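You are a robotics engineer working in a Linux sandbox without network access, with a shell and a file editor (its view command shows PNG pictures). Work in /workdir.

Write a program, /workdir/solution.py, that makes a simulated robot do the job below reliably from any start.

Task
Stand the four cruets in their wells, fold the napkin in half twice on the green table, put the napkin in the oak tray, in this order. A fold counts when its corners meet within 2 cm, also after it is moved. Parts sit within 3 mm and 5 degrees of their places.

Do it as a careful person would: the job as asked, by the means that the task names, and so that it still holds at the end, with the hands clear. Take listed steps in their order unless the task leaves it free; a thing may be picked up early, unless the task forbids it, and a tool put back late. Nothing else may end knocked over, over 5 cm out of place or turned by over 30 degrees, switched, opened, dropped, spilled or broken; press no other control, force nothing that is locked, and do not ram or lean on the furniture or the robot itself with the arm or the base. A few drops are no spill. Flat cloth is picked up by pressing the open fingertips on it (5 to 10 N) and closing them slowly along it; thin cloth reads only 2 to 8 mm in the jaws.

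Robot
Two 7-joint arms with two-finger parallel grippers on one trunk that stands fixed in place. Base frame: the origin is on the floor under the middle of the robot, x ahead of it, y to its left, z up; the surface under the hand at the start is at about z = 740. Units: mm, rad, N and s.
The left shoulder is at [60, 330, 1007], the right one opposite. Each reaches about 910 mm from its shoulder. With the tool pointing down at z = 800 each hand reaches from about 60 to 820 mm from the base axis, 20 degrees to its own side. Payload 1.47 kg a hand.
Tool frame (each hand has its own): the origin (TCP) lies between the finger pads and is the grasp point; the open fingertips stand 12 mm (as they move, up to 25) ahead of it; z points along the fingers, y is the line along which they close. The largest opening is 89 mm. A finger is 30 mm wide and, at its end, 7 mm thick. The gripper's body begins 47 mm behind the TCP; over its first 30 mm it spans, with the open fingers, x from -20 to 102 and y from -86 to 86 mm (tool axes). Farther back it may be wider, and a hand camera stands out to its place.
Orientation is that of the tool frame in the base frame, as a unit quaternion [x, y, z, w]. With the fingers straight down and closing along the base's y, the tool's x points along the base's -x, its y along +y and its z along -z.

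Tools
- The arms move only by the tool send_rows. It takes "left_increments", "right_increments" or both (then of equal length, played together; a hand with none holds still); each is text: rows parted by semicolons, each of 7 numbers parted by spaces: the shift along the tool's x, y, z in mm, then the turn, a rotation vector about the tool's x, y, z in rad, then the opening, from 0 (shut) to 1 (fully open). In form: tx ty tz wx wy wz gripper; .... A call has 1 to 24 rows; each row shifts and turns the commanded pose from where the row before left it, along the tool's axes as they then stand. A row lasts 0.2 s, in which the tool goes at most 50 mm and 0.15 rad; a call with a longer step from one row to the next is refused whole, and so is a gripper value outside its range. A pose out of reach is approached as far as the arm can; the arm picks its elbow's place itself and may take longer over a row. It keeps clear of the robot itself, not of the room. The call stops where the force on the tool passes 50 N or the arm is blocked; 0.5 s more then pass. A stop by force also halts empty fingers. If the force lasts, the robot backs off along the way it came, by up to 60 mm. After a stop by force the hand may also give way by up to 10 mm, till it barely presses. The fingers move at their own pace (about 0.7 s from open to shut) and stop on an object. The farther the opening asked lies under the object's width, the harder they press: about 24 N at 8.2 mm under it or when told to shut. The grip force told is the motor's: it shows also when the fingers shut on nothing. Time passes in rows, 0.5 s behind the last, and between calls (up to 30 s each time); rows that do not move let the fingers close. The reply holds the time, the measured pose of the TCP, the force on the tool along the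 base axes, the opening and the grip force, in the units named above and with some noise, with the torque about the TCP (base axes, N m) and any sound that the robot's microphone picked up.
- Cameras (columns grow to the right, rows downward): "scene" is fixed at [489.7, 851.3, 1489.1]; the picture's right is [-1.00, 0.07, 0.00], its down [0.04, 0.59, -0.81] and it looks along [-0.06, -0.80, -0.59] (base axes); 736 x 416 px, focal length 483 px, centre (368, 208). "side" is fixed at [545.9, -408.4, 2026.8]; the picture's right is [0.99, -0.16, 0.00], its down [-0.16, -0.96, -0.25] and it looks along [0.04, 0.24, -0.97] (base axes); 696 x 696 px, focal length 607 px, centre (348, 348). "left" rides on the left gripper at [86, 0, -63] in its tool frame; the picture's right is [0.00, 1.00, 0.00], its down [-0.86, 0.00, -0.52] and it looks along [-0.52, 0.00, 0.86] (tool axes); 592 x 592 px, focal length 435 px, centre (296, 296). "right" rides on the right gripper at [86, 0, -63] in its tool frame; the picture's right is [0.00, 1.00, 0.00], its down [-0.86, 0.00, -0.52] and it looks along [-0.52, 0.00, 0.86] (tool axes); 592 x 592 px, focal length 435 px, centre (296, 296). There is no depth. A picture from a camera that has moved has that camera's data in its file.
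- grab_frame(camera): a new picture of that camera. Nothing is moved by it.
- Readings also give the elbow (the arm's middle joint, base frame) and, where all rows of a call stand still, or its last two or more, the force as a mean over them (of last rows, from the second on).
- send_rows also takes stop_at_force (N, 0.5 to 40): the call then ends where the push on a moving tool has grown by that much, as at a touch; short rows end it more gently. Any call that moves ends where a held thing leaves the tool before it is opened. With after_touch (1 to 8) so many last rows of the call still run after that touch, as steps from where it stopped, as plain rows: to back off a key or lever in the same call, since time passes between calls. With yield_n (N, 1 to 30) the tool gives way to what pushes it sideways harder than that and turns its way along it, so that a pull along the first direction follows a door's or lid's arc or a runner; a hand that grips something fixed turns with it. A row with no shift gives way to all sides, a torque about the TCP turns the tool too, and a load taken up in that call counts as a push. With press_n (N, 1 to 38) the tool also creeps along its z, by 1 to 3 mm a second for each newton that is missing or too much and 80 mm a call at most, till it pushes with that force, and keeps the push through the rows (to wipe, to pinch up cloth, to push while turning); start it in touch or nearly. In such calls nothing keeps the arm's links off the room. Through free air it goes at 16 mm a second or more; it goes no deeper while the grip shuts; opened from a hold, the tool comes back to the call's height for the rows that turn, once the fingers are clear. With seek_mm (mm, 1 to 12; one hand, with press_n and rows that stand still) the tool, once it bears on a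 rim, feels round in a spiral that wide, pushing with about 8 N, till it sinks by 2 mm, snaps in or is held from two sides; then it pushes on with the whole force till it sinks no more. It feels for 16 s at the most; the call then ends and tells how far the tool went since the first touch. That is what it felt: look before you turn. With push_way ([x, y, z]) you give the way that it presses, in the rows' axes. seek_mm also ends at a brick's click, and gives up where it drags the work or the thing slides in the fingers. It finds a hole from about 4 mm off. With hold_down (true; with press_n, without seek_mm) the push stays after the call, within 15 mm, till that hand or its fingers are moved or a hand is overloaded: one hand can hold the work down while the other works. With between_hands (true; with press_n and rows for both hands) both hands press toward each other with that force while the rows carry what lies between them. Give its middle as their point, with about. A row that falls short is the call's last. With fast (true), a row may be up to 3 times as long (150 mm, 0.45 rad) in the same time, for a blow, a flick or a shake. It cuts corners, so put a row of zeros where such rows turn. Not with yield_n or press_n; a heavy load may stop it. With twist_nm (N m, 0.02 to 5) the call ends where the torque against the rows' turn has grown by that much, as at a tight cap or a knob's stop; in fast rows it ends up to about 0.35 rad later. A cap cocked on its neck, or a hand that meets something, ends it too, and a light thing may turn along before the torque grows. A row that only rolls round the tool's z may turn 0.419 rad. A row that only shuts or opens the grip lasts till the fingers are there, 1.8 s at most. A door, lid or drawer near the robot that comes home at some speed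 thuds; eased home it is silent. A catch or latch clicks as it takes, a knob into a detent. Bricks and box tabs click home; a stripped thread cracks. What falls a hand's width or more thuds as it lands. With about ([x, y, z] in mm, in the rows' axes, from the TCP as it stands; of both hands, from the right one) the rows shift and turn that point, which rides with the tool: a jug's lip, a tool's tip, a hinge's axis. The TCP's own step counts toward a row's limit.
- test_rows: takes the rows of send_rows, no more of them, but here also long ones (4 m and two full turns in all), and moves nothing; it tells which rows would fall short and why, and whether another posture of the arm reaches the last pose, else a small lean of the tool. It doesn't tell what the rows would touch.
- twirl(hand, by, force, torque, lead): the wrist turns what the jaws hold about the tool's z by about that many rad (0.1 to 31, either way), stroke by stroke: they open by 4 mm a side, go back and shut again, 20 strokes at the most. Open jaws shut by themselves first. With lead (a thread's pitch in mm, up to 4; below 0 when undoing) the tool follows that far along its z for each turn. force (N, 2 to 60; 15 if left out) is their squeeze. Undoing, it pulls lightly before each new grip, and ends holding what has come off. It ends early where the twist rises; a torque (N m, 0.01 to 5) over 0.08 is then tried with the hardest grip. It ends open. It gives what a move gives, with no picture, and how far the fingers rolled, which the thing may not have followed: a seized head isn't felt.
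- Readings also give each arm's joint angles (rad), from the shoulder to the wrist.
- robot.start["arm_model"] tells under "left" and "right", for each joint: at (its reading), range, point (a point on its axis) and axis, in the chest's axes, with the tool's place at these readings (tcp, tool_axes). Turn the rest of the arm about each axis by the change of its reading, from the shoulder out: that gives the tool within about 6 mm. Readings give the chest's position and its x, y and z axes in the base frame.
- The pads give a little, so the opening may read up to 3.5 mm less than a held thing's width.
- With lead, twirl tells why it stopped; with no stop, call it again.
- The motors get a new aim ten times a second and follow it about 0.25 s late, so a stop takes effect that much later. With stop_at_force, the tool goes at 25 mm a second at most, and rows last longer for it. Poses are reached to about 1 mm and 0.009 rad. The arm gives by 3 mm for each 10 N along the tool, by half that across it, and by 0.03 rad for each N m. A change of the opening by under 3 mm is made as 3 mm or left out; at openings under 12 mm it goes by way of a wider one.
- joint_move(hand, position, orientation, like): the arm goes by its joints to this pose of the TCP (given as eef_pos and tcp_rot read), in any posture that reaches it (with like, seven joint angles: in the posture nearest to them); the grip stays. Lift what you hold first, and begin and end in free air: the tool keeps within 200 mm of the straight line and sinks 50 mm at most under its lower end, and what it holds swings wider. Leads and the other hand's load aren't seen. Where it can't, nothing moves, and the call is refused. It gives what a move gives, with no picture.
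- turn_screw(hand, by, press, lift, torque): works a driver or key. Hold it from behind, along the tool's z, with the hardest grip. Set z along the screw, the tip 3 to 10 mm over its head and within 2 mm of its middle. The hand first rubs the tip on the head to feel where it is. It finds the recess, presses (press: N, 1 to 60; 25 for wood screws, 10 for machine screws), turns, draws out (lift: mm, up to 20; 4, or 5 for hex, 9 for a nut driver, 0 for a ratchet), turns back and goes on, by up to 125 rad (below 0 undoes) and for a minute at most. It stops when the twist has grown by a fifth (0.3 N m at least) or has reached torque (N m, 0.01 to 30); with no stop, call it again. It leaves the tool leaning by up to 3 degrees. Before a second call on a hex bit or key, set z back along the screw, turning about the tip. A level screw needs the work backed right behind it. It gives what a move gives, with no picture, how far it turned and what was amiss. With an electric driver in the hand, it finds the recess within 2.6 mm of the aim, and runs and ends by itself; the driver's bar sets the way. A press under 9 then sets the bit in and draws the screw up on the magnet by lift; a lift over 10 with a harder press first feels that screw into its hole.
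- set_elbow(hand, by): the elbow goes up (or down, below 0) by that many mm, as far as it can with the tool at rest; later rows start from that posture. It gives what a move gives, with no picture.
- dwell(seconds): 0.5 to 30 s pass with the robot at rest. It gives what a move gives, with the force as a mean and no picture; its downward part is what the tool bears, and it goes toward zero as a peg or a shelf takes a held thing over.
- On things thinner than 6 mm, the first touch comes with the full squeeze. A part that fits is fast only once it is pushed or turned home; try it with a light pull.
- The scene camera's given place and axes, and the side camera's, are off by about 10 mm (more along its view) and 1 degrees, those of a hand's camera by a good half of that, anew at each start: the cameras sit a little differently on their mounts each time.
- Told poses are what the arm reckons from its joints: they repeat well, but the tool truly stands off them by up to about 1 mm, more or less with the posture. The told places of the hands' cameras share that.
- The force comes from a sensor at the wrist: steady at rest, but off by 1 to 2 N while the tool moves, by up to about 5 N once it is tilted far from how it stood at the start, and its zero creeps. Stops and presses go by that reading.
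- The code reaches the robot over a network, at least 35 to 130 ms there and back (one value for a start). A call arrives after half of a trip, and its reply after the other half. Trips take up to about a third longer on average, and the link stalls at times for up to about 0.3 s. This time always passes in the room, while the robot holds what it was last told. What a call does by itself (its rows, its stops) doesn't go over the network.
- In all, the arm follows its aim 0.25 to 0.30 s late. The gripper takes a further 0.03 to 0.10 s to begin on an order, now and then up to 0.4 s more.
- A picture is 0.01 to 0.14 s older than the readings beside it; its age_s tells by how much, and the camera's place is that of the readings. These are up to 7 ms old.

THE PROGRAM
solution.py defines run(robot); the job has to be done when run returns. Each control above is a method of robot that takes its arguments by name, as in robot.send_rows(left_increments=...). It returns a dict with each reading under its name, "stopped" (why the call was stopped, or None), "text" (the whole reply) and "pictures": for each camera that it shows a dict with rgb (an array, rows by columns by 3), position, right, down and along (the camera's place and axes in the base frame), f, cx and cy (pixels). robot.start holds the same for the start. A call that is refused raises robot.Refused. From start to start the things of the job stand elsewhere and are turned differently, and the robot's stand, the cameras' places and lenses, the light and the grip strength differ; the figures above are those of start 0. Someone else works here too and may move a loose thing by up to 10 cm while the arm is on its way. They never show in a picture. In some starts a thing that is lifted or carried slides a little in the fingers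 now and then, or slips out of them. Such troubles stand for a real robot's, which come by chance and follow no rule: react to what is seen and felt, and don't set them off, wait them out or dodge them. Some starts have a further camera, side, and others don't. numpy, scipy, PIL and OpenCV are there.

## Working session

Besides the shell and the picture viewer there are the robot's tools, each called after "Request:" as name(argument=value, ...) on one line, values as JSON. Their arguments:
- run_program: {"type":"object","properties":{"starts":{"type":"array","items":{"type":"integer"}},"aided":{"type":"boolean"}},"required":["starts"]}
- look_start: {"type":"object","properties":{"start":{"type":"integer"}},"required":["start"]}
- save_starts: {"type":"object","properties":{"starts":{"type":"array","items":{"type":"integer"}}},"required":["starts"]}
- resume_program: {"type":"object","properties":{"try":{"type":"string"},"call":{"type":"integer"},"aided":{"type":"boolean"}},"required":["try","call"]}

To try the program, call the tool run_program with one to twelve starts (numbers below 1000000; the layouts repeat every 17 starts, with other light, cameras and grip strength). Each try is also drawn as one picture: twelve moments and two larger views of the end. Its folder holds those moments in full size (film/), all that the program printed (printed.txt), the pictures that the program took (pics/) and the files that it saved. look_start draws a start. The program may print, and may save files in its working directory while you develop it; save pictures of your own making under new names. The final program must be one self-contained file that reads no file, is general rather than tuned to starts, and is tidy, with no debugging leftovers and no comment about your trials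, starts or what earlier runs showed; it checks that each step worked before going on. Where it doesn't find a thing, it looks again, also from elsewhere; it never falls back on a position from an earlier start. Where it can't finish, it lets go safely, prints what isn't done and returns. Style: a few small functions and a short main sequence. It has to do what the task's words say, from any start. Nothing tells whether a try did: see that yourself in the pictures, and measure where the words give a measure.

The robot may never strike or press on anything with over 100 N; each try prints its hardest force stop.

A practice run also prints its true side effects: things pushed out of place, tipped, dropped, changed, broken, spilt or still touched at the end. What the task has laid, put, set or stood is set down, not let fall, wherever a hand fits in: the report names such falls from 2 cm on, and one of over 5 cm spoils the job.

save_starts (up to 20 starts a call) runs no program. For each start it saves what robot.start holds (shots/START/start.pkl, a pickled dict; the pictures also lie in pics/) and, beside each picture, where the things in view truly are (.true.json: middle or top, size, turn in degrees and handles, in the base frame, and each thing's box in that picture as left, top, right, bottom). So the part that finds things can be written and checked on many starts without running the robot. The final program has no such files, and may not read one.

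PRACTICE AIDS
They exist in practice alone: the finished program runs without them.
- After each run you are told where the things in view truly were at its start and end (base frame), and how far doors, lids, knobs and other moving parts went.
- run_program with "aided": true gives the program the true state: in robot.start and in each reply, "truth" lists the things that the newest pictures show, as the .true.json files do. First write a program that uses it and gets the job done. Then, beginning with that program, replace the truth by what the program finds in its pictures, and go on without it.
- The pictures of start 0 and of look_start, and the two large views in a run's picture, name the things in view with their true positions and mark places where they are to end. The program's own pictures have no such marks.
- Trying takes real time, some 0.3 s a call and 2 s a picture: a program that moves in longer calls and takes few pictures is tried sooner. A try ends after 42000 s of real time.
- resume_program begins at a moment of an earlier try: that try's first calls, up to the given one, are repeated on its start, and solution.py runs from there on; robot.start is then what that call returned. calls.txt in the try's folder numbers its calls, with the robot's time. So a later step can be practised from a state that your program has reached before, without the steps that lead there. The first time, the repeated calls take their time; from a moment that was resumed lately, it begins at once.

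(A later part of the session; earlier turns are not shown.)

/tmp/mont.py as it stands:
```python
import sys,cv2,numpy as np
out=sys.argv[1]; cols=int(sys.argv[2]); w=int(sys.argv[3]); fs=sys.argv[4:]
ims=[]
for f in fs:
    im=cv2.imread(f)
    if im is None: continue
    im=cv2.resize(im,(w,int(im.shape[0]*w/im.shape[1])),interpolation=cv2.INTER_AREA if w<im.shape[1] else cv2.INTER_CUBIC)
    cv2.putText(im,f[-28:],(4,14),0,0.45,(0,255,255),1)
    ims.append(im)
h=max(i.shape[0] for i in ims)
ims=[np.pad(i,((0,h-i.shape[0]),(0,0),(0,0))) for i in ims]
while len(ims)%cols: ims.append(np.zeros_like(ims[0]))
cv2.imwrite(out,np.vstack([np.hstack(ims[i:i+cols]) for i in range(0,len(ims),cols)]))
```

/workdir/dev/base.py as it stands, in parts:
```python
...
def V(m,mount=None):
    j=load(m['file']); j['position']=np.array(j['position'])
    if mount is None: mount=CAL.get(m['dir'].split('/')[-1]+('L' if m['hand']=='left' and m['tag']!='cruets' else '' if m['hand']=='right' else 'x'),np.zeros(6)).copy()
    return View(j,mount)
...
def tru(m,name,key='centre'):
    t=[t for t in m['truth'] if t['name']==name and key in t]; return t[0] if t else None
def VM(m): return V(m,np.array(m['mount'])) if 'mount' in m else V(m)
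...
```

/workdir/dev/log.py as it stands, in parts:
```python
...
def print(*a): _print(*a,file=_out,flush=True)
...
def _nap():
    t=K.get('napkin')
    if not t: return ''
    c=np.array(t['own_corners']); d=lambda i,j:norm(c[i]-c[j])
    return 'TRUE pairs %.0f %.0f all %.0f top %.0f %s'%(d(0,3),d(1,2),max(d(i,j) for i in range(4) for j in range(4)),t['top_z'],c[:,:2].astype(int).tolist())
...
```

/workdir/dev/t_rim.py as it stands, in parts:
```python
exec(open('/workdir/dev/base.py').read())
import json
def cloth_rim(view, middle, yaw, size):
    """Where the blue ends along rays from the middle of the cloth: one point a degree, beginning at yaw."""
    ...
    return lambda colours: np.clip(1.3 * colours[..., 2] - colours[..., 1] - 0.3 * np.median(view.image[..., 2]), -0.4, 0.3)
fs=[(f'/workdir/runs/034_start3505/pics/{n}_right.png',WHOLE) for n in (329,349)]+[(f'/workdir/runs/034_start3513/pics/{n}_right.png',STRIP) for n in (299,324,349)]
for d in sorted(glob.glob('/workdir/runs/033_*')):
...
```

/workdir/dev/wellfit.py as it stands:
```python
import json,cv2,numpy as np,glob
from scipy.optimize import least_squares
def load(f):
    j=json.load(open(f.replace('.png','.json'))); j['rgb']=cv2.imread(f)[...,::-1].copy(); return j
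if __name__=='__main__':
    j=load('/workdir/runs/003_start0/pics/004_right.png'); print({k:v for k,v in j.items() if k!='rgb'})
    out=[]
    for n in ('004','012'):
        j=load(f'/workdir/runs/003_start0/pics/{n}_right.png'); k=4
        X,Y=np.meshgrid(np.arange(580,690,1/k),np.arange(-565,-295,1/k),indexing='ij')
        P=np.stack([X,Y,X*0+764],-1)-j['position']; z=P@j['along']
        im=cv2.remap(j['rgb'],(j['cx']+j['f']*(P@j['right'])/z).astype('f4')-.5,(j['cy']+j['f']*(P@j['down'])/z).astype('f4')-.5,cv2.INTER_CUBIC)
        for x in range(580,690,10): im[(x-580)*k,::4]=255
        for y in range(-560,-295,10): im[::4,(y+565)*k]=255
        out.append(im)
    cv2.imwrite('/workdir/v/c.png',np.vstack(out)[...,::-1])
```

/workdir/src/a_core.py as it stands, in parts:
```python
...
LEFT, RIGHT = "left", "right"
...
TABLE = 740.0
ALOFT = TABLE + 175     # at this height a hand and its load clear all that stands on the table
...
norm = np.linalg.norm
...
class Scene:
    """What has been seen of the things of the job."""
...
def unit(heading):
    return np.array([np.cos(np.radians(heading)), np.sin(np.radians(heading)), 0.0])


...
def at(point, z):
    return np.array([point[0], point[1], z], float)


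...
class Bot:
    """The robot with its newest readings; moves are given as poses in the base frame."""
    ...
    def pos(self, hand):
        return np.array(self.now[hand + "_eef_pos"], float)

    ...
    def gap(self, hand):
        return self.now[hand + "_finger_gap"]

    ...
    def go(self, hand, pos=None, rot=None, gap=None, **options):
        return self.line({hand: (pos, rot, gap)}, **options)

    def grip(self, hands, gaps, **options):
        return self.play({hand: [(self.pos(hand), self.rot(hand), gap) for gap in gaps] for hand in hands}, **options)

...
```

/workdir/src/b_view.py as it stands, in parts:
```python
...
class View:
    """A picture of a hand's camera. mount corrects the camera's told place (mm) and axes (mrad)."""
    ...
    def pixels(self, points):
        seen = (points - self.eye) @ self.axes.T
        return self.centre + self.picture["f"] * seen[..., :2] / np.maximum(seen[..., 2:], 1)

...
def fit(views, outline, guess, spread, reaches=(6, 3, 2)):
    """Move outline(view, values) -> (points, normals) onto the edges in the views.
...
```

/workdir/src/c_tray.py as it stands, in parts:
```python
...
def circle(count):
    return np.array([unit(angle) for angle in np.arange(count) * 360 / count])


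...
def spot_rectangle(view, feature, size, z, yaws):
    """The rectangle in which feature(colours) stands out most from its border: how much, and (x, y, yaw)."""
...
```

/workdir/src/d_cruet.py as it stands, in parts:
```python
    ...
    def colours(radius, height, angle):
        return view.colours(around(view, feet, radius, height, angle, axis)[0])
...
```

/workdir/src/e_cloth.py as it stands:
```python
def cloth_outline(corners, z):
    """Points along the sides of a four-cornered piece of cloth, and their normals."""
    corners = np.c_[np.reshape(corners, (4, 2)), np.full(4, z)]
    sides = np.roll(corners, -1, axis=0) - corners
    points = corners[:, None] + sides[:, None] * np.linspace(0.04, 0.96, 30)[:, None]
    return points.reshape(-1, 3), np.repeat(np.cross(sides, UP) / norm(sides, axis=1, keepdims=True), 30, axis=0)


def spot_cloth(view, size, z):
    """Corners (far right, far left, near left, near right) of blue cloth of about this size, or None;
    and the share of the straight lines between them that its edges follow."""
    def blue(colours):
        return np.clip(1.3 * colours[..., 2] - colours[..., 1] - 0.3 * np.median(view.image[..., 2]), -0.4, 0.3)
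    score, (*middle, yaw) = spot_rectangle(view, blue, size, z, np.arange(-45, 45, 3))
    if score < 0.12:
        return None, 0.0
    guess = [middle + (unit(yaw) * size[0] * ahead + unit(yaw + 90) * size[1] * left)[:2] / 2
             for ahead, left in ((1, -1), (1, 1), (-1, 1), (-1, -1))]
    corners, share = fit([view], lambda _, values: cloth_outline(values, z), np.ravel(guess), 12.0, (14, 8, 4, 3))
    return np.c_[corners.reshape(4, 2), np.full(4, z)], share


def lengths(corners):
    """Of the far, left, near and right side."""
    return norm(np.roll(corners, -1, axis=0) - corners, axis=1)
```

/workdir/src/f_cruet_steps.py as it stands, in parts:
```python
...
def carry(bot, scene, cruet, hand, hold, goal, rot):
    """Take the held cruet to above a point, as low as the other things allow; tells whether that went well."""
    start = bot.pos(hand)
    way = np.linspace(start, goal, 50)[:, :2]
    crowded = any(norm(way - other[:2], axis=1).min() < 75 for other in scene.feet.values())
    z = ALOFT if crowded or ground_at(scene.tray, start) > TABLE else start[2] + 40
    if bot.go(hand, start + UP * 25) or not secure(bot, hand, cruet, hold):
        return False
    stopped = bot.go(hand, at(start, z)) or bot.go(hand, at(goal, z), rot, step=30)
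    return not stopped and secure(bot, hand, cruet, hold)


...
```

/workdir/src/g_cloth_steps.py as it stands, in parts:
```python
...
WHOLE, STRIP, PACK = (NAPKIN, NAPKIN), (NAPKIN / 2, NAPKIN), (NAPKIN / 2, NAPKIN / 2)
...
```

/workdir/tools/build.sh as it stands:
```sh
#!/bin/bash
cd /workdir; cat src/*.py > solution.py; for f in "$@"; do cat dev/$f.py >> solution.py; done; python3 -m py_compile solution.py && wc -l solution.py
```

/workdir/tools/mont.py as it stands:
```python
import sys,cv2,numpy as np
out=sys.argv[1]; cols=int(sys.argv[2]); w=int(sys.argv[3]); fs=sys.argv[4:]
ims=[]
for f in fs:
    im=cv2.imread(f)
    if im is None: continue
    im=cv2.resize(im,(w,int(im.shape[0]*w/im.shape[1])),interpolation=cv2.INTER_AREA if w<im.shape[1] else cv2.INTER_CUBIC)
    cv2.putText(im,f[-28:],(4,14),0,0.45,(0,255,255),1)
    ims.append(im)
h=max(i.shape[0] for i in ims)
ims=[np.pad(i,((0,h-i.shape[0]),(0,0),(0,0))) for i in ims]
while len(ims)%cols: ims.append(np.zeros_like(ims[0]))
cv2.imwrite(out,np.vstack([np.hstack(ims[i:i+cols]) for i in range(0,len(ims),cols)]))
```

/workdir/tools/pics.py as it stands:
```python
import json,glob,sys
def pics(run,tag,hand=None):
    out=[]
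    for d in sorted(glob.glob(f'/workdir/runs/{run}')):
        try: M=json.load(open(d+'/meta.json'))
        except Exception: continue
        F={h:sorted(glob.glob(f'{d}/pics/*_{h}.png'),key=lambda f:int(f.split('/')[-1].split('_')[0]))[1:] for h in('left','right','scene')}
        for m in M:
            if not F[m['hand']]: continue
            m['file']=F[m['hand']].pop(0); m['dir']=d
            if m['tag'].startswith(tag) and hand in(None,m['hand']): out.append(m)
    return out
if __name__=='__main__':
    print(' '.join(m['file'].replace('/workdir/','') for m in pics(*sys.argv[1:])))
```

View /tmp/m1.png

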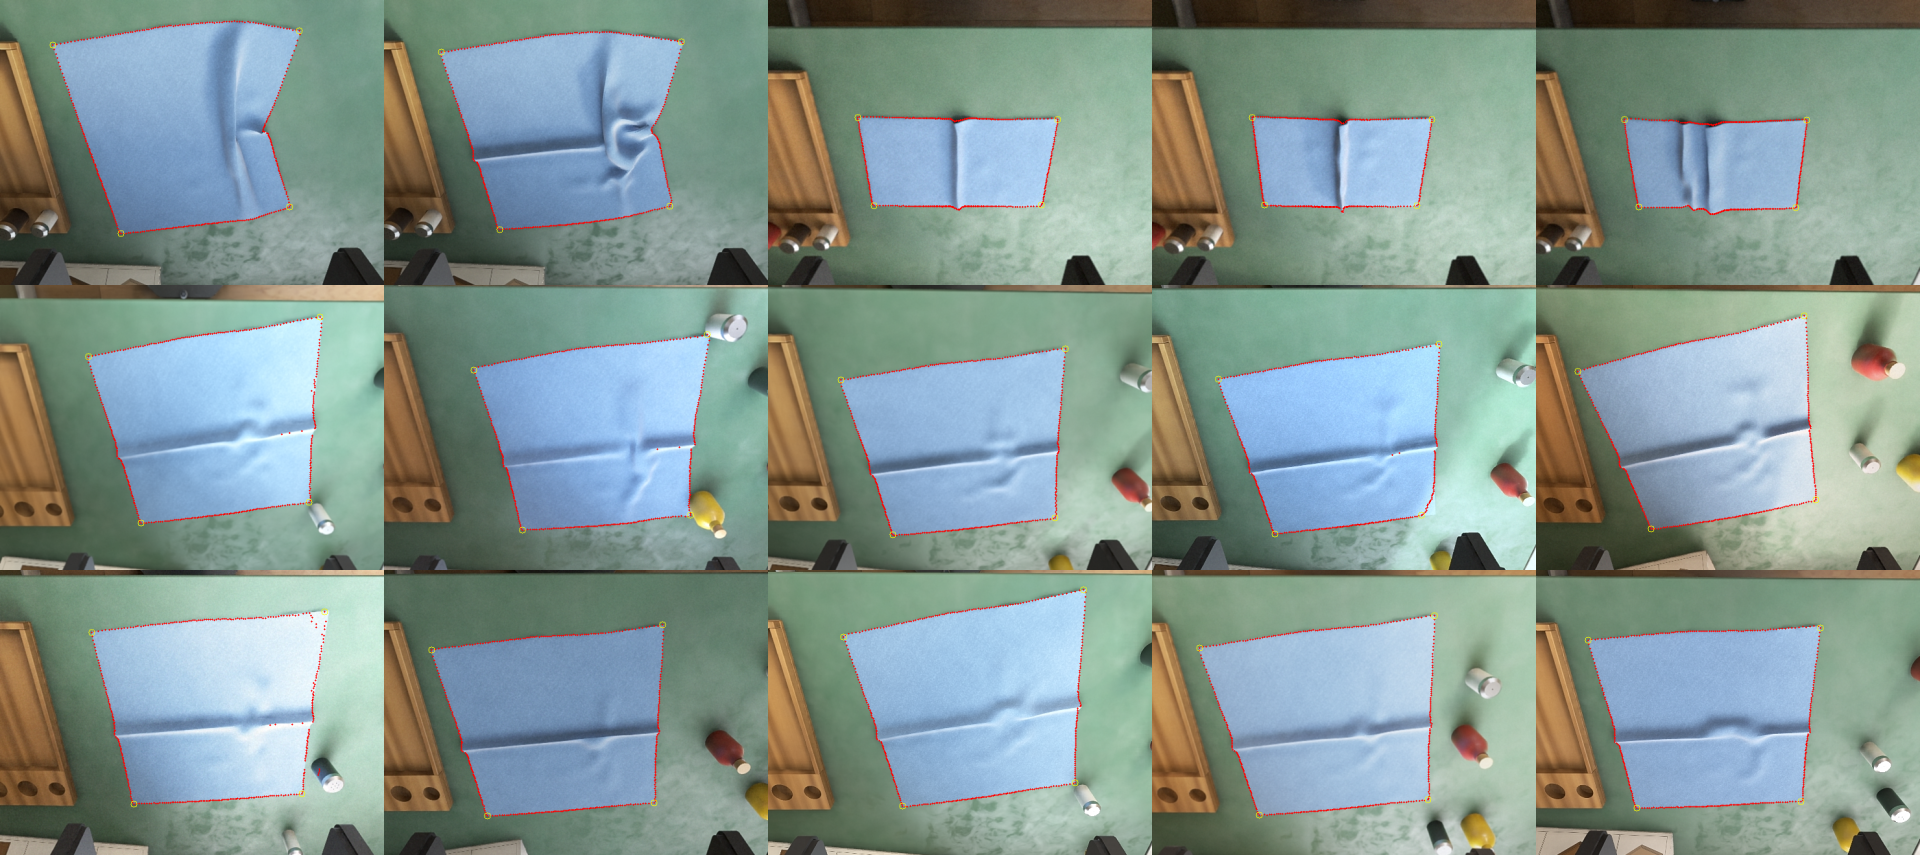

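```bash
cd /workdir; cp -r src src_bak_038; python3 - <<'E'
p='src/e_cloth.py'; s=open(p).read()
a=s.index('def spot_cloth'); b=s.index('def lengths')
s=s[:a]+'''def cloth_rim(view, blue, middle, yaw, size):
    """Where the blue ends along rays from the middle of the cloth: a point for each degree, beginning at yaw."""
    rays = circle(360) * (25 + 0.5 / np.abs(circle(360)[:, :2] / size).max(axis=1, keepdims=True))
    rays = middle + Rot.from_euler("z", yaw, degrees=True).apply(rays)[:, None] * np.linspace(0, 1, 250)[:, None]
    values = blue(view.colours(rays))
    level = (np.nanmedian(values[:, :100]) + np.nanmedian(values[:, -15:])) / 2
    return rays[np.arange(360), np.nancumsum(values - level, axis=1).argmax(axis=1)]


def spot_cloth(view, size, z):
    """Blue cloth of about this size, or None."""
    def blue(colours):
        return np.clip(1.3 * colours[..., 2] - colours[..., 1] - 0.3 * np.median(view.image[..., 2]), -0.4, 0.3)
    score, (*middle, yaw) = spot_rectangle(view, blue, size, z, np.arange(-45, 45, 3))
    if score < 0.12:
        return None
    rim = cloth_rim(view, blue, at(middle, z), yaw, size)
    guess = np.ravel([rim[np.argmax(rim @ unit(yaw + turn)), :2] for turn in (-45, 45, 135, 225)])
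    corners, share = fit([view], lambda _, values: cloth_outline(values, z), guess, 12.0, (14, 8, 4, 3))
    return np.c_[corners.reshape(4, 2), np.full(4, z)], share, rim


'''+s[b:]
open(p,'w').write(s)
E
cat > dev/t_rim2.py <<'E'
exec(open('/workdir/dev/base.py').read())
new=spot_cloth
exec(open('/workdir/src_bak_038/e_cloth.py').read()); old=spot_cloth
out=[]
for r in sys.argv[2:]:
  for m in pics(r+'_*','','right'):
    if not('find_napkin' in m['tag'] or m['tag'].startswith('napkin')): continue
    t=tru(m,'napkin','own_corners')
    if not t: continue
    o=t['lies_open']; size=WHOLE if o>0.75 else STRIP if o>0.37 else PACK
    v=VM(m); a=old(v,size,TABLE+2); b=new(v,size,TABLE+2)
    out.append((m['file'],size,t,a,b))
pickle.dump(out,open(sys.argv[1],'wb'))
E
(python3 dev/t_rim2.py /tmp/ra.pkl 019 025 033 & python3 dev/t_rim2.py /tmp/rb.pkl 012 030 031 017; wait) 2>&1 | tail -5
cat > /tmp/t.py <<'E'
exec(open('/workdir/dev/base.py').read())
O=pickle.load(open('/tmp/ra.pkl','rb'))+pickle.load(open('/tmp/rb.pkl','rb')); print(len(O))
for f,size,t,a,b in O:
    if a[0] is None or b is None: print(f[14:],'none'); continue
    d=np.abs(a[0]-b[0]).max()
    if d>2.5:
        T=np.array(t['own_corners'])[:,:2]; e=lambda c:round(max(norm(c[:,:2]-x,axis=1).min() for x in T))
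        print(f[14:].replace('pics/','').replace('_right.png',''),int(size[0]),int(size[1]),'d%d'%d,'old %d %.2f new %d %.2f'%(e(a[0]),a[1],e(b[0]),b[1]))
E
python3 /tmp/t.py
```

```text
322
019_start3181/278 340 340 d5 old 6 0.90 new 11 0.89
019_start3183/239 340 340 d5 old 5 0.82 new 6 0.85
019_start3191/255 340 340 d4 old 6 0.88 new 10 0.89
025_start3300/302 170 340 d48 old 74 0.70 new 77 0.74
025_start3300/325 170 340 d48 old 89 0.53 new 96 0.64
025_start3300/347 170 340 d62 old 79 0.42 new 104 0.54
025_start3300/372 170 170 d45 old 49 0.23 new 51 0.43
025_start3310/243 340 340 d6 old 5 0.90 new 10 0.89
033_start3426/052 340 340 d70 old 73 0.84 new 4 0.83
033_start3426/055 340 340 d30 old 32 0.70 new 3 0.87
033_start3426/106 170 340 d22 old 15 0.67 new 10 0.93
033_start3426/135 170 340 d25 old 21 0.60 new 17 0.84
033_start3426/162 170 340 d70 old 88 0.77 new 17 0.86
033_start3426/188 170 340 d77 old 99 0.76 new 22 0.87
033_start3426/213 170 340 d88 old 102 0.58 new 25 0.75
033_start3426/240 170 340 d84 old 124 0.76 new 39 0.77
033_start3433/050 340 340 d15 old 22 0.57 new 14 0.56
033_start3433/075 170 340 d14 old 33 0.78 new 21 0.73
033_start3436/075 170 340 d13 old 21 0.72 new 30 0.65
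033_start3453/057 340 340 d27 old 25 0.64 new 5 0.88
033_start3453/114 170 170 d15 old 106 0.78 new 106 0.64
033_start3455/141 170 340 d54 old 41 0.62 new 12 0.83
033_start3455/166 170 340 d93 old 62 0.57 new 45 0.62
033_start3455/190 170 340 d97 old 97 0.57 new 56 0.75
033_start3455/216 170 340 d73 old 128 0.54 new 69 0.55
033_start3455/245 170 170 d15 old 67 0.57 new 83 0.62
033_start3457/035 340 340 d30 old 14 0.75 new 39 0.56
033_start3457/054 340 340 d2 old 4 0.84 new 6 0.76
033_start3460/034 340 340 d3 old 6 0.86 new 7 0.91
033_start3460/055 340 340 d22 old 21 0.62 new 5 0.83
033_start3460/077 170 340 d32 old 58 0.75 new 59 0.69
033_start3462/055 340 340 d3 old 6 0.88 new 6 0.83
012_start1701/175 340 340 d14 old 10 0.85 new 12 0.78
012_start1702/217 340 340 d66 old 3 0.65 new 66 0.73
012_start1704/196 340 340 d6 old 9 0.81 new 3 0.77
012_start1705/177 340 340 d29 old 13 0.83 new 27 0.70
012_start1706/215 340 340 d38 old 17 0.68 new 40 0.70
012_start1709/216 340 340 d28 old 12 0.80 new 41 0.77
012_start1716/194 340 340 d41 old 16 0.68 new 57 0.73
030_start3400/060 170 340 d12 old 37 0.83 new 36 0.87
030_start3401/057 170 340 d50 old 54 0.77 new 35 0.69
030_start3402/030 340 340 d7 old 6 0.90 new 11 0.91
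030_start3402/080 170 170 d113 old 165 0.28 new 144 0.52
030_start3402/085 170 170 d47 old 667 0.46 new 642 0.48
030_start3402/090 170 170 d49 old 639 0.43 new 637 0.57
030_start3402/093 170 170 d42 old 690 0.36 new 661 0.38
030_start3402/099 170 170 d27 old 633 0.41 new 618 0.37
030_start3403/087 170 340 d60 old 161 0.38 new 101 0.38
030_start3403/089 170 340 d81 old 151 0.39 new 108 0.35
030_start3403/109 170 340 d65 old 120 0.33 new 80 0.34
030_start3404/037 340 340 d7 old 7 0.86 new 9 0.88
030_start3404/090 340 340 d33 old 70 0.70 new 50 0.88
030_start3405/034 340 340 d4 old 9 0.88 new 4 0.87
030_start3405/085 340 340 d30 old 35 0.69 new 33 0.92
030_start3406/083 340 340 d35 old 36 0.71 new 34 0.96
030_start3407/057 170 340 d36 old 79 0.78 new 45 0.62
030_start3408/060 170 340 d23 old 42 0.71 new 43 0.62
030_start3408/086 340 340 d32 old 38 0.66 new 34 0.89
030_start3409/032 340 340 d4 old 4 0.88 new 6 0.90
030_start3409/084 340 340 d41 old 75 0.68 new 34 0.88
030_start3410/034 340 340 d13 old 6 0.79 new 20 0.82
030_start3410/061 170 340 d16 old 41 0.73 new 43 0.73
030_start3410/086 340 340 d66 old 115 0.57 new 50 0.82
030_start3411/061 170 340 d20 old 35 0.85 new 39 0.78
031_start3419/057 170 340 d21 old 40 0.78 new 42 0.69
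031_start3419/083 170 340 d77 old 138 0.42 new 109 0.53
031_start3419/085 170 340 d71 old 133 0.48 new 106 0.64
031_start3419/107 170 340 d83 old 99 0.36 new 57 0.43
031_start3419/129 170 340 d70 old 107 0.40 new 64 0.42
031_start3419/150 170 340 d68 old 77 0.40 new 67 0.47
031_start3421/034 340 340 d7 old 7 0.84 new 8 0.88
031_start3421/086 170 340 d48 old 90 0.64 new 75 0.85
031_start3421/137 170 340 d14 old 72 0.61 new 72 0.65
031_start3421/159 170 340 d15 old 72 0.62 new 72 0.62
031_start3423/035 340 340 d6 old 5 0.86 new 8 0.87
031_start3423/063 170 340 d16 old 35 0.89 new 38 0.80
031_start3423/090 170 340 d63 old 155 0.42 new 127 0.41
031_start3423/092 170 340 d69 old 142 0.38 new 113 0.35
031_start3423/117 170 340 d68 old 113 0.35 new 99 0.40
031_start3423/142 170 340 d60 old 103 0.28 new 86 0.37
031_start3423/164 170 340 d39 old 70 0.42 new 69 0.45
031_start3425/093 170 170 d41 old 184 0.33 new 163 0.60
031_start3425/097 170 170 d39 old 181 0.38 new 154 0.63
031_start3425/119 170 170 d40 old 180 0.37 new 156 0.62
031_start3425/142 170 340 d41 old 74 0.43 new 70 0.69
031_start3425/164 170 340 d38 old 71 0.48 new 67 0.71
031_start3426/031 340 340 d4 old 8 0.89 new 6 0.88
031_start3426/088 170 340 d40 old 159 0.45 new 143 0.40
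031_start3426/090 170 340 d31 old 177 0.40 new 170 0.42
031_start3426/113 170 340 d23 old 144 0.46 new 119 0.59
031_start3426/143 170 340 d74 old 118 0.41 new 118 0.46
031_start3426/145 170 340 d63 old 119 0.47 new 119 0.72
031_start3426/172 170 340 d52 old 114 0.38 new 168 0.65
031_start3426/174 170 340 d51 old 123 0.40 new 168 0.61
031_start3426/194 170 340 d51 old 126 0.28 new 172 0.58
031_start3428/057 170 340 d17 old 37 0.86 new 40 0.77
031_start3428/087 170 340 d52 old 161 0.50 new 151 0.55
031_start3428/090 170 340 d47 old 155 0.41 new 144 0.59
031_start3428/111 170 340 d53 old 111 0.37 new 95 0.47
031_start3428/133 170 340 d72 old 119 0.39 new 84 0.53
031_start3428/161 170 340 d56 old 88 0.38 new 78 0.45
031_start3431/091 170 340 d14 old 122 0.52 new 108 0.55
031_start3431/093 170 340 d49 old 160 0.40 new 106 0.40
031_start3431/116 170 340 d27 old 128 0.50 new 112 0.51
031_start3431/141 170 340 d38 old 98 0.47 new 82 0.82
031_start3431/164 170 340 d6 old 43 0.61 new 43 0.58
031_start3433/057 170 340 d104 old 627 0.36 new 628 0.42
031_start3433/064 170 340 d104 old 284 0.28 new 274 0.31
031_start3433/070 170 340 d67 old 330 0.20 new 322 0.21
031_start3433/075 170 340 d27 old 169 0.50 new 169 0.47
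031_start3433/077 170 340 d47 old 173 0.32 new 168 0.33
031_start3433/100 170 340 d49 old 171 0.32 new 166 0.31
031_start3433/123 170 340 d59 old 172 0.17 new 177 0.32
031_start3433/144 170 340 d59 old 171 0.30 new 176 0.32
031_start3436/056 170 340 d18 old 35 0.88 new 37 0.80
031_start3436/085 170 170 d55 old 177 0.45 new 155 0.47
031_start3436/090 170 170 d48 old 171 0.33 new 161 0.55
031_start3436/114 170 170 d62 old 168 0.30 new 148 0.42
031_start3436/137 170 170 d16 old 164 0.60 new 147 0.47
031_start3436/161 170 170 d51 old 165 0.36 new 143 0.50
031_start3438/032 340 340 d6 old 8 0.86 new 4 0.84
031_start3442/092 170 170 d44 old 182 0.53 new 152 0.73
031_start3442/094 170 170 d45 old 184 0.50 new 154 0.72
031_start3442/116 170 340 d64 old 91 0.54 new 49 0.68
031_start3442/139 170 340 d46 old 75 0.60 new 50 0.72
031_start3442/159 170 340 d69 old 90 0.50 new 48 0.68
031_start3442/187 170 170 d89 old 127 0.53 new 114 0.68
031_start3442/189 170 170 d91 old 129 0.46 new 114 0.56
031_start3443/034 340 340 d3 old 5 0.88 new 6 0.90
031_start3443/095 170 340 d52 old 98 0.33 new 64 0.43
031_start3443/097 170 340 d72 old 101 0.36 new 75 0.36
031_start3443/122 170 340 d4 old 82 0.62 new 77 0.65
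031_start3443/149 170 340 d35 old 62 0.58 new 85 0.64
031_start3443/152 170 340 d34 old 55 0.56 new 85 0.61
031_start3443/172 170 340 d45 old 73 0.54 new 82 0.68
031_start3443/193 170 340 d26 old 70 0.48 new 79 0.57
017_start2723/028 340 340 d27 old 12 0.89 new 32 0.68
017_start2745/156 170 340 d22 old 28 0.69 new 32 0.64
017_start2745/175 170 340 d16 old 17 0.70 new 22 0.60
017_start2745/194 170 340 d11 old 5 0.82 new 6 0.80
017_start2745/212 170 340 d11 old 6 0.78 new 6 0.80
017_start2796/094 170 340 d2 old 7 0.82 new 7 0.83
017_start2796/175 170 340 d37 old 14 0.60 new 11 0.81
017_start2819/150 170 340 d10 old 20 0.82 new 23 0.78
017_start2819/170 170 340 d9 old 15 0.82 new 18 0.80
017_start2819/188 170 340 d3 old 10 0.74 new 10 0.75
017_start2819/212 170 340 d32 old 35 0.52 new 12 0.81
017_start2819/232 170 340 d26 old 28 0.53 new 11 0.80
017_start2819/251 170 340 d25 old 29 0.42 new 10 0.72
017_start2819/268 170 340 d6 old 12 0.62 new 10 0.66
017_start2826/035 340 340 d8 old 11 0.85 new 10 0.85
017_start2877/035 340 340 d4 old 9 0.84 new 5 0.80
```

```bash
cd /workdir; cat > /tmp/t.py <<'E'
exec(open('/workdir/dev/base.py').read())
O=pickle.load(open('/tmp/ra.pkl','rb'))+pickle.load(open('/tmp/rb.pkl','rb'))
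ims=[]
for f,size,t,a,b in O:
    if any(k in f for k in ('3457/pics/035','1702/pics/217','1705/pics/177','1706/pics/215','1709/pics/216','1716/pics/194','3410/pics/034','2723/pics/028','3181/pics/278','3426/pics/052')):
        j=load(f); j['position']=np.array(j['position']); v=View(j,np.zeros(6)); im=cv2.imread(f)
        for p in v.pixels(b[2]): cv2.circle(im,tuple(int(x) for x in p.round()),1,(0,0,255),-1)
        cv2.putText(im,f[14:38],(4,14),0,0.6,(0,255,255),1); ims.append(cv2.resize(im,(384,384),interpolation=cv2.INTER_AREA))
cv2.imwrite('/tmp/m1.png',np.vstack([np.hstack(ims[i:i+5]) for i in range(0,10,5)]))
E
python3 /tmp/t.py
```

```text
(no output)
```

View /tmp/m1.png

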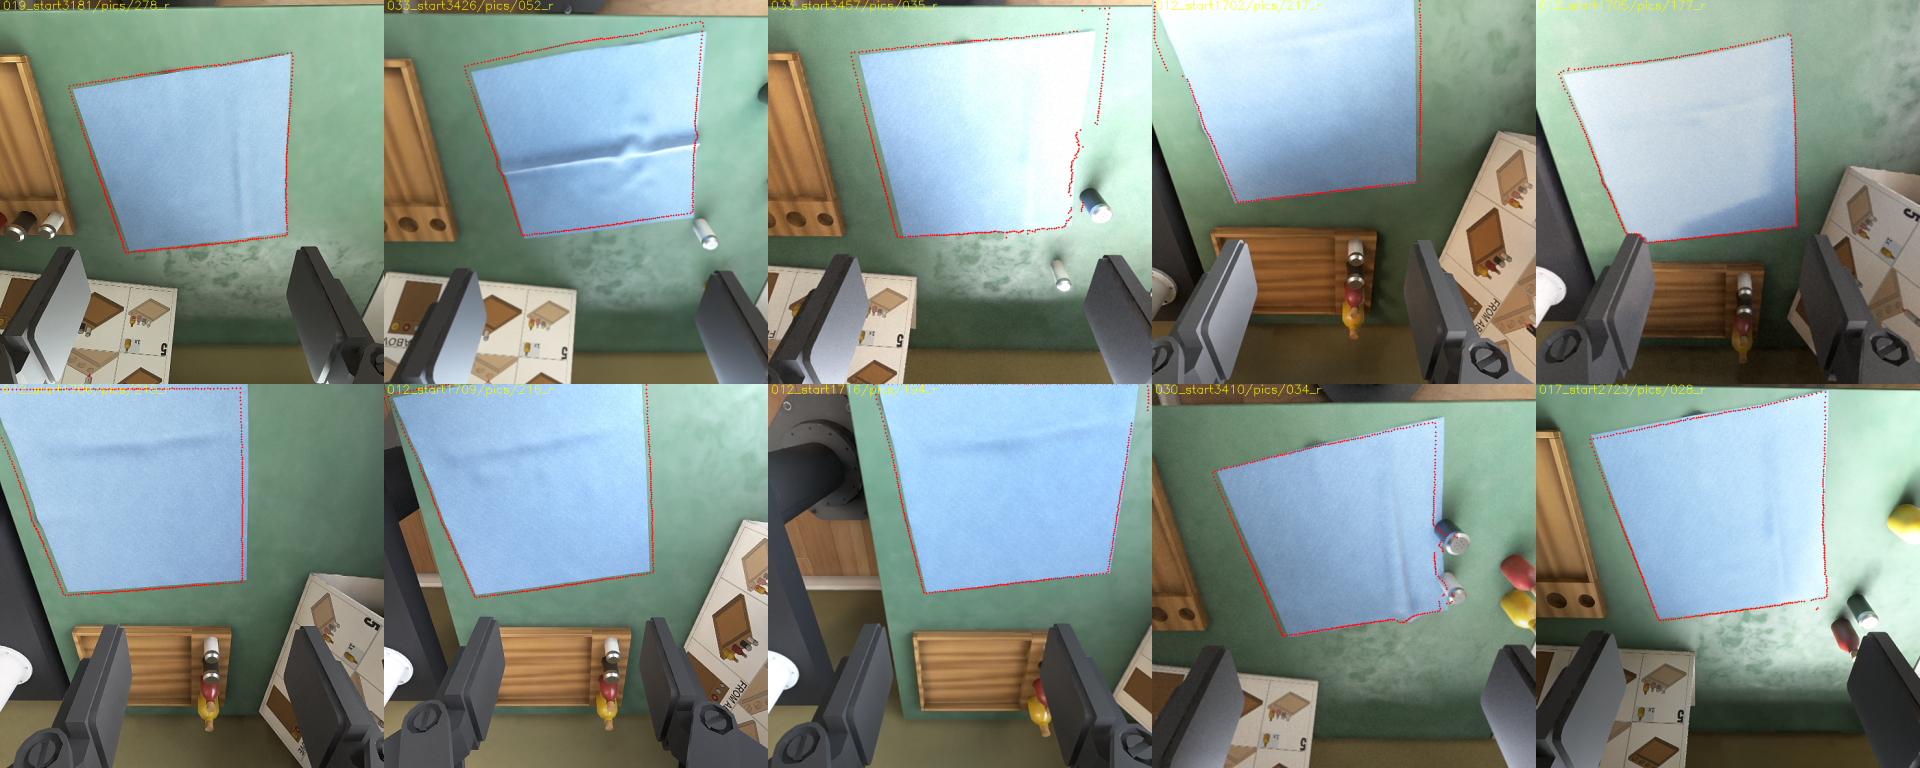

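```bash
cd /workdir; cp src/e_cloth.py /tmp/e_new.py; cp src_bak_038/e_cloth.py src/e_cloth.py; cat > dev/e24.py <<'E'


def _run(robot):
    bot,scene=Bot(robot),Scene(); _B[0]=bot
    h=RIGHT
    def show():
        print(h,bot.pos(h),bot.gap(h),bot.now[h+'_grasp_force'],bot.now[h+'_force'],bot.now.get('stopped'))
        r=robot.grab_frame(camera='right')
        for t in r.get('truth',[]):
            if t['name'] in('napkin','pepper shaker'): print({k:v for k,v in t.items() if k in('name','centre','tilt','top_z','own_corners')})
    print(bot.now['text'][:300]); show()
    bot.grip([h],[58]); show()
    bot.go(h,at(bot.pos(h),ALOFT)); show()
E
tools/build.sh log e24
```

```text
1248 solution.py
```

Request:
resume_program(try="runs/034_start3505", call=116, aided=true)

```text
start 3505: the program ran to its end; ended at 169 s after 5 calls; force stops 0; side effects: none; picture: runs/038_start3505/film.png
truly, at the start (base frame, mm): salt shaker middle [350.0, 285.0, 771.0], turned 160.0 degrees; pepper shaker middle [638.0, 226.0, 773.0], turned -82.0 degrees; vinegar cruet middle [702.0, 211.0, 785.0], turned -20.0 degrees; oil cruet middle [471.0, 261.0, 785.0], turned -67.0 degrees; napkin middle [494.0, -27.0, 741.0], its own corners [[690.0, -162.0, 741.0], [627.0, 168.0, 741.0], [298.0, 106.0, 741.0], [356.0, -219.0, 741.0]], 100% lying open; green table top [695.0, -83.0, 740.0], turned 90.0 degrees; oak tray top [474.0, -380.0, 748.0], turned 90.0 degrees; oak tray middle [510.0, -380.0, 752.0], turned -90.0 degrees; tray leaflet middle [866.0, -306.0, 873.0], turned -92.0 degrees
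truly, at the end (base frame, mm): salt shaker middle [630.0, -282.0, 779.0], turned 154.0 degrees; pepper shaker middle [486.0, 102.0, 773.0], turned -128.0 degrees; vinegar cruet middle [702.0, 211.0, 785.0], turned -20.0 degrees; oil cruet middle [471.0, 261.0, 785.0], turned -67.0 degrees; napkin middle [500.0, -31.0, 743.0], its own corners [[690.0, -167.0, 741.0], [624.0, 160.0, 741.0], [338.0, 122.0, 741.0], [354.0, -215.0, 741.0]], 93% lying open; green table top [695.0, -83.0, 740.0], turned 90.0 degrees; oak tray top [474.0, -380.0, 748.0], turned 90.0 degrees
```

```bash
cd /workdir; cut -c1-260 runs/038_start3505/log.txt; P=runs/038_start3505/pics; python3 tools/mont.py /tmp/m1.png 3 480 $(ls $P/*.png | tail -3)
```

```text
time_s: 166.3
left_eef_pos: [380.3, 560.5, 1020.3]
left_tcp_rot: [0.708, -0.707, -0.001, 0.002]
left_force: [-0.1, 0.0, 0.1]
left_torque: [0.0, -0.01, 0.0]
left_finger_gap: 57.7
left_grasp_force: 0.1
left_joint angles: [-0.583, -0.278, -0.035, 2.173, -0.01, 1.25, -2.183]
left_elbow: [34.1, 315.0, 13
right [453.9  96.  831.8] 0.0 20.0 [-0.4, 0.4, 3.2] stopped in row 5 (right hand): the held thing left the tool; the commanded pose is now the measured one
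{'name': 'pepper shaker', 'centre': [465.0, 101.0, 773.0], 'tilt': 2}
{'name': 'napkin', 'centre': [500.0, -30.0, 743.0], 'top_z': 772.0, 'own_corners': [[690.0, -167.0, 741.0], [624.0, 161.0, 741.0], [339.0, 122.0, 741.0], [354.0, -215.0, 741.0]]}
right [453.5  95.7 831.4] 57.7 0.1 [-0.1, 0.5, 0.4] None
{'name': 'pepper shaker', 'centre': [486.0, 102.0, 773.0], 'tilt': 0}
{'name': 'napkin', 'centre': [500.0, -31.0, 743.0], 'top_z': 772.0, 'own_corners': [[690.0, -167.0, 741.0], [624.0, 160.0, 741.0], [338.0, 122.0, 741.0], [354.0, -215.0, 741.0]]}
right [453.5  96.  914.8] 57.7 0.1 [0.2, 0.0, -0.2] None
{'name': 'pepper shaker', 'centre': [486.0, 102.0, 773.0], 'tilt': 0}
{'name': 'napkin', 'centre': [500.0, -31.0, 743.0], 'top_z': 772.0, 'own_corners': [[690.0, -167.0, 741.0], [624.0, 160.0, 741.0], [338.0, 122.0, 741.0], [354.0, -215.0, 741.0]]}
END real 568 t 169.1 
```

View /tmp/m1.png

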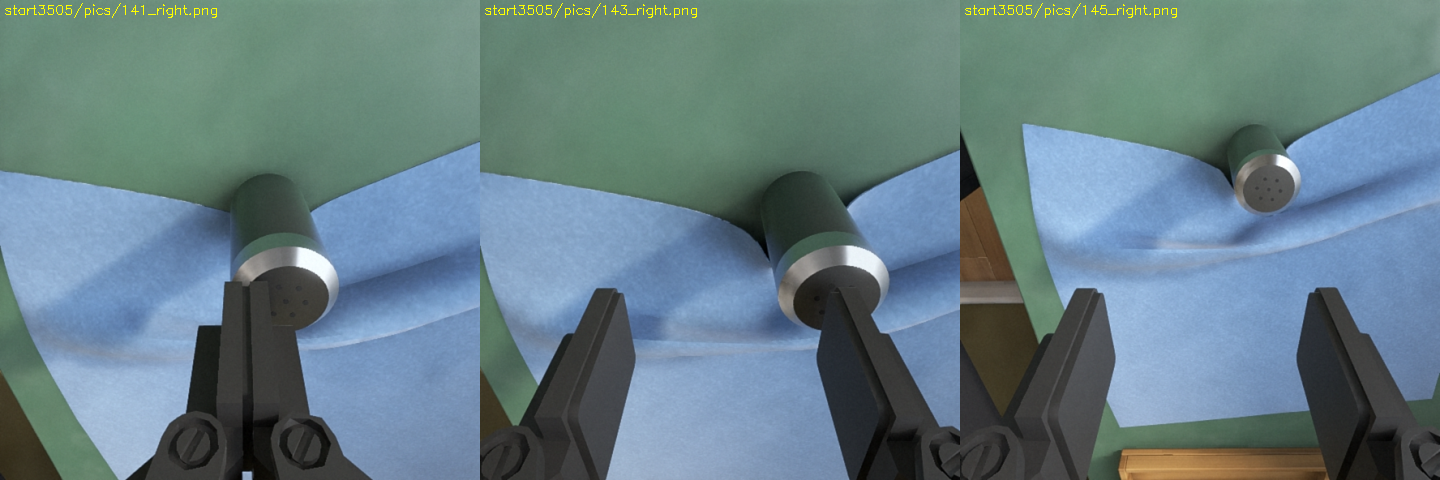

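```bash
cd /workdir; python3 - <<'E'
import glob,re
for d in sorted(glob.glob('/workdir/runs/0[1-3]*')):
    try: L=open(d+'/log.txt').read().split('\n'); A={int(l.split()[0]):l for l in open(d+'/all.txt')}
    except Exception: continue
    for i,l in enumerate(L):
        if 'left the tool' in l and 'release' not in l:
            m=re.match(r"\s*# (\d+) \S+ (\[.*?\])",l)
            if not m: continue
            a=A.get(int(m.group(1)),''); p=re.search(r"([lr]) \[(.*?)\] F \[(.*?)\] gap (\S+)",a)
            nxt=[x for x in L[i+1:i+8] if re.search('spot_fallen|approach|secure',x)][:1]
            print(d[14:].replace('_start',':'),m.group(2),p and p.groups(),'|',nxt and re.sub(r'\s+',' ',nxt[0])[8:100])
        if re.search(r"secure False",l): print(d[14:].replace('_start',':'),re.sub(r'\s+',' ',l)[:110])
E
```

```text
013:2016 ['take:vin'] ('r', '511.0, -283.4, 798.2', '-0.2, 0.2, -0.5', '45.2') | []
014:2028 ['carry:pep'] ('l', '522.3, 164.9, 831.4', '-0.7, -1.4, -0.9', '0.0') |  approach pep right False [509.5 191.5 740. ] [509. 191. 740.] 0
014:2028 171 t222 secure False 40.3 0.1 [381.6 186.2 815.4] [382. 187. 740.8] 0
019:3181 115 t163 secure False 34.1 8.8 [319. 178.7 815.4] [320. 179. 740.] 0
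019:3189 ['carry:pep'] ('r', '444.2, -57.3, 830.2', '0.3, 0.5, -0.1', '0.0') | approach pep right False [430.7 -31.5 740. ] [434. -54. 724.] 90
019:3194 ['carry:pep'] ('l', '493.4, 252.7, 915.4', '-0.1, -0.2, -0.3', '0.0') |  approach pep left False [505.1 218.3 740. ] [511. 196. 724.] 90
019:3194 ['take:pep'] ('l', '533.2, 174.7, 797.6', '-0.2, 0.1, 0.7', '0.0') |  approach pep left False [468.9 196.1 740. ] [501. 190. 724.] 90
021:3219 188 t286 secure False 8.1 3.9 [529.8 -69.6 832.5] [504. 20. 766.] 0
021:3226 ['take_fallen:sal'] ('r', '413.8, -201.1, 902.2', '0.4, -0.2, 0.1', '0.0') | spot_fallen sal (array([ 431.8, -150.3, 754. ]), np.int64(253)) [ 421. -180. 723.] 90
021:3226 [] ('r', '342.2, 248.9, 914.4', '-0.1, 0.2, 0.1', '0.0') | []
023:3265 ['take_fallen:vin'] ('r', '431.7, 87.0, 895.2', '0.1, -0.1, -0.1', '0.0') |  spot_fallen vin None [418. 68. 715.8] 90
023:3279 [] ('r', '355.8, 2.5, 914.3', '-0.4, 0.3, 0.2', '5.3') |  spot_fallen oil (array([331.2, 39.4, 764. ]), np.int64(187)) [287. 33. 718.8] 90
023:3279 ['carry:oil'] ('r', '538.1, -106.5, 832.6', '-0.3, -0.2, 0.2', '0.0') |  spot_fallen oil None [564. -50. 740.8] 1
024:3279 ['take_fallen:sal'] ('r', '468.5, -38.0, 895.3', '-0.5, 0.1, 0.5', '0.0') |  spot_fallen sal (array([491.1, -40.7, 754. ]), np.int64(180)) [460. -41. 723.] 90
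024:3279 568 t980 secure False 47.3 0.0 [ 529.7 -466.3 824.5] [ 529. -467. 747.8] 0
024:3282 ['take_fallen:sal'] ('r', '492.4, -120.5, 915.7', '0.1, 0.7, 0.8', '0.0') | spot_fallen sal (array([ 458.1, -123.4, 754. ]), np.int64(3)) [ 489. -122. 723.] 90
024:3282 ['put_fallen:pep'] ('r', '512.4, -121.3, 916.3', '-0.5, 0.5, 0.1', '0.0') |  spot_fallen pep (array([ 491.5, -110.6, 757. ]), np.int64(330)) [ 519. -126. 724.] 90
024:3282 ['take_fallen:pep'] ('r', '490.3, -121.3, 887.8', '0.0, 1.2, 0.9', '0.0') |  spot_fallen pep (array([ 437.8, -131.5, 757. ]), np.int64(3)) [ 471. -128. 724.] 90
024:3282 ['stand_cruets'] ('l', '674.9, 184.1, 912.7', '-1.1, 0.5, -0.6', '0.0') |  spot_fallen vin None [687. 206. 739.8] 0
024:3283 412 t676 secure False 46.8 27.1 [ 541.3 -351. 822.3] [ 540. -369. 772.8] 0
024:3286 ['take_fallen:sal'] ('l', '551.0, 227.7, 914.7', '-0.1, -0.1, -0.1', '0.0') | spot_fallen sal (array([620.9, 191.7, 754. ]), np.int64(153)) [593. 205. 723.] 90
024:3286 ['stand_cruets'] ('l', '445.6, 368.0, 915.3', '0.2, -0.2, 0.2', '0.0') |  spot_fallen pep None [397. 417. 724.] 90
025:3298 73 t99 secure False 28.1 28.1 [ 630.9 -170.4 829.9] [ 631. -171. 766.] 1
025:3304 64 t88 secure False 27.5 21.0 [512.3 99.3 815.9] [512. 99. 751.] 1
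025:3304 81 t105 secure False 27.5 28.1 [530.1 -70. 829.7] [530. -69. 761.] 1
025:3304 95 t121 secure False 27.5 0.2 [531. -69.6 815.3] [530. -69. 741.] 1
035:3513 [] ('l', '572.2, 8.7, 795.4', '0.1, -0.3, 0.3', '52.8') | []
```

```bash
cd /workdir; python3 - <<'E'
p='src/f_cruet_steps.py'; s=open(p).read()
s=s.replace("else start[2] + 40\n","else start[2] + 45\n")
open(p,'w').write(s)
p='src/e_cloth.py'; s=open(p).read()
s=s.replace('''    score, (*middle, yaw) = spot_rectangle(view, blue, size, z, np.arange(-45, 45, 3))
''','''    gathered = np.subtract(size, [(0, 0), (20, 0), (0, 20), (20, 20), (45, 0), (0, 45)])
    (score, (*middle, yaw)), size = max(((spot_rectangle(view, blue, some, z, np.arange(-45, 45, 3)), some)
                                         for some in gathered), key=lambda found: found[0][0])
''')
open(p,'w').write(s)
E
sed -i 's/v=VM(m); a=old(v,size,TABLE+2); b=new(v,size,TABLE+2)/v=VM(m); a=old(v,size,TABLE+2); t0=time.time(); b=new(v,size,TABLE+2); b=(*b,time.time()-t0)/' dev/t_rim2.py
(python3 dev/t_rim2.py /tmp/ra.pkl 019 025 033 030 & python3 dev/t_rim2.py /tmp/rb.pkl 012 031 017; wait) 2>&1 | tail -5
cat > /tmp/t.py <<'E'
exec(open('/workdir/dev/base.py').read())
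O=pickle.load(open('/tmp/ra.pkl','rb'))+pickle.load(open('/tmp/rb.pkl','rb')); print(len(O),np.median([o[4][2] for o in O]))
for f,size,t,a,b in O:
    if a[0] is None or b[0] is None: print(f[14:],'none'); continue
    d=np.abs(a[0]-b[0]).max()
    T=np.array(t['own_corners'])[:,:2]; e=lambda c:round(max(norm(c[:,:2]-x,axis=1).min() for x in T))
    if d>2.5 and min(e(a[0]),e(b[0]))<20:
        print(f[14:].replace('pics/','').replace('_right.png',''),int(size[0]),int(size[1]),'d%d'%d,'old %d %.2f new %d %.2f'%(e(a[0]),a[1],e(b[0]),b[1]))
def show(f,size):
    j=load(f); j['position']=np.array(j['position']); c,s=spot_cloth(View(j,np.zeros(6)),size,TABLE+2)
    print(f[-26:],c[:,:2].round().astype(int).tolist(),lengths(c).round(),round(norm(c[0]-c[2])),round(norm(c[1]-c[3])),'%.2f'%s)
for n in (329,349): show(f'/workdir/runs/034_start3505/pics/{n}_right.png',WHOLE)
for n in (275,299,324): show(f'/workdir/runs/034_start3513/pics/{n}_right.png',STRIP)
E
python3 /tmp/t.py
```

```text
322 0.4305872917175293
025_start3313/286 170 170 d48 old 14 0.95 new 38 0.72
033_start3426/052 340 340 d70 old 73 0.84 new 4 0.84
033_start3426/055 340 340 d30 old 32 0.70 new 3 0.87
033_start3426/106 170 340 d22 old 15 0.67 new 10 0.92
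033_start3426/135 170 340 d25 old 21 0.60 new 17 0.84
033_start3426/162 170 340 d70 old 88 0.77 new 17 0.84
033_start3433/050 340 340 d15 old 22 0.57 new 14 0.54
033_start3453/057 340 340 d27 old 25 0.64 new 5 0.83
033_start3455/056 340 340 d3 old 11 0.75 new 8 0.78
033_start3455/141 170 340 d53 old 41 0.62 new 12 0.82
033_start3460/055 340 340 d22 old 21 0.62 new 4 0.84
030_start3410/031 340 340 d29 old 20 0.79 new 11 0.87
030_start3410/034 340 340 d20 old 6 0.79 new 14 0.87
012_start1702/217 340 340 d46 old 3 0.65 new 45 0.70
012_start1706/215 340 340 d39 old 17 0.68 new 41 0.70
012_start1716/194 340 340 d10 old 16 0.68 new 27 0.71
031_start3433/032 340 340 d7 old 6 0.89 new 3 0.86
017_start2723/058 170 340 d44 old 3 0.95 new 45 0.75
017_start2745/175 170 340 d11 old 17 0.70 new 17 0.66
017_start2775/034 340 340 d5 old 2 0.88 new 8 0.89
017_start2796/036 340 340 d2 old 6 0.90 new 9 0.91
017_start2796/175 170 340 d37 old 14 0.60 new 11 0.79
017_start2819/212 170 340 d32 old 35 0.52 new 12 0.83
017_start2819/232 170 340 d26 old 28 0.53 new 10 0.80
017_start2819/251 170 340 d25 old 29 0.42 new 10 0.66
017_start2819/268 170 340 d15 old 12 0.62 new 18 0.68
017_start2826/035 340 340 d8 old 11 0.85 new 10 0.86
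017_start2877/035 340 340 d6 old 9 0.84 new 4 0.83
art3505/pics/329_right.png [[680, -162], [634, 156], [297, 107], [343, -215]] [322. 340. 325. 341.] 468 471 0.63
art3505/pics/349_right.png [[670, -171], [634, 142], [306, 112], [353, -213]] [315. 330. 328. 320.] 461 453 0.55
art3513/pics/275_right.png [[590, -162], [591, 174], [424, 174], [422, -164]] [336. 167. 337. 169.] 374 378 0.93
art3513/pics/299_right.png [[590, -156], [592, 163], [426, 164], [422, -153]] [320. 166. 317. 169.] 360 359 0.95
art3513/pics/324_right.png [[590, -144], [590, 147], [424, 146], [421, -139]] [290. 166. 285. 168.] 334 331 0.89
```

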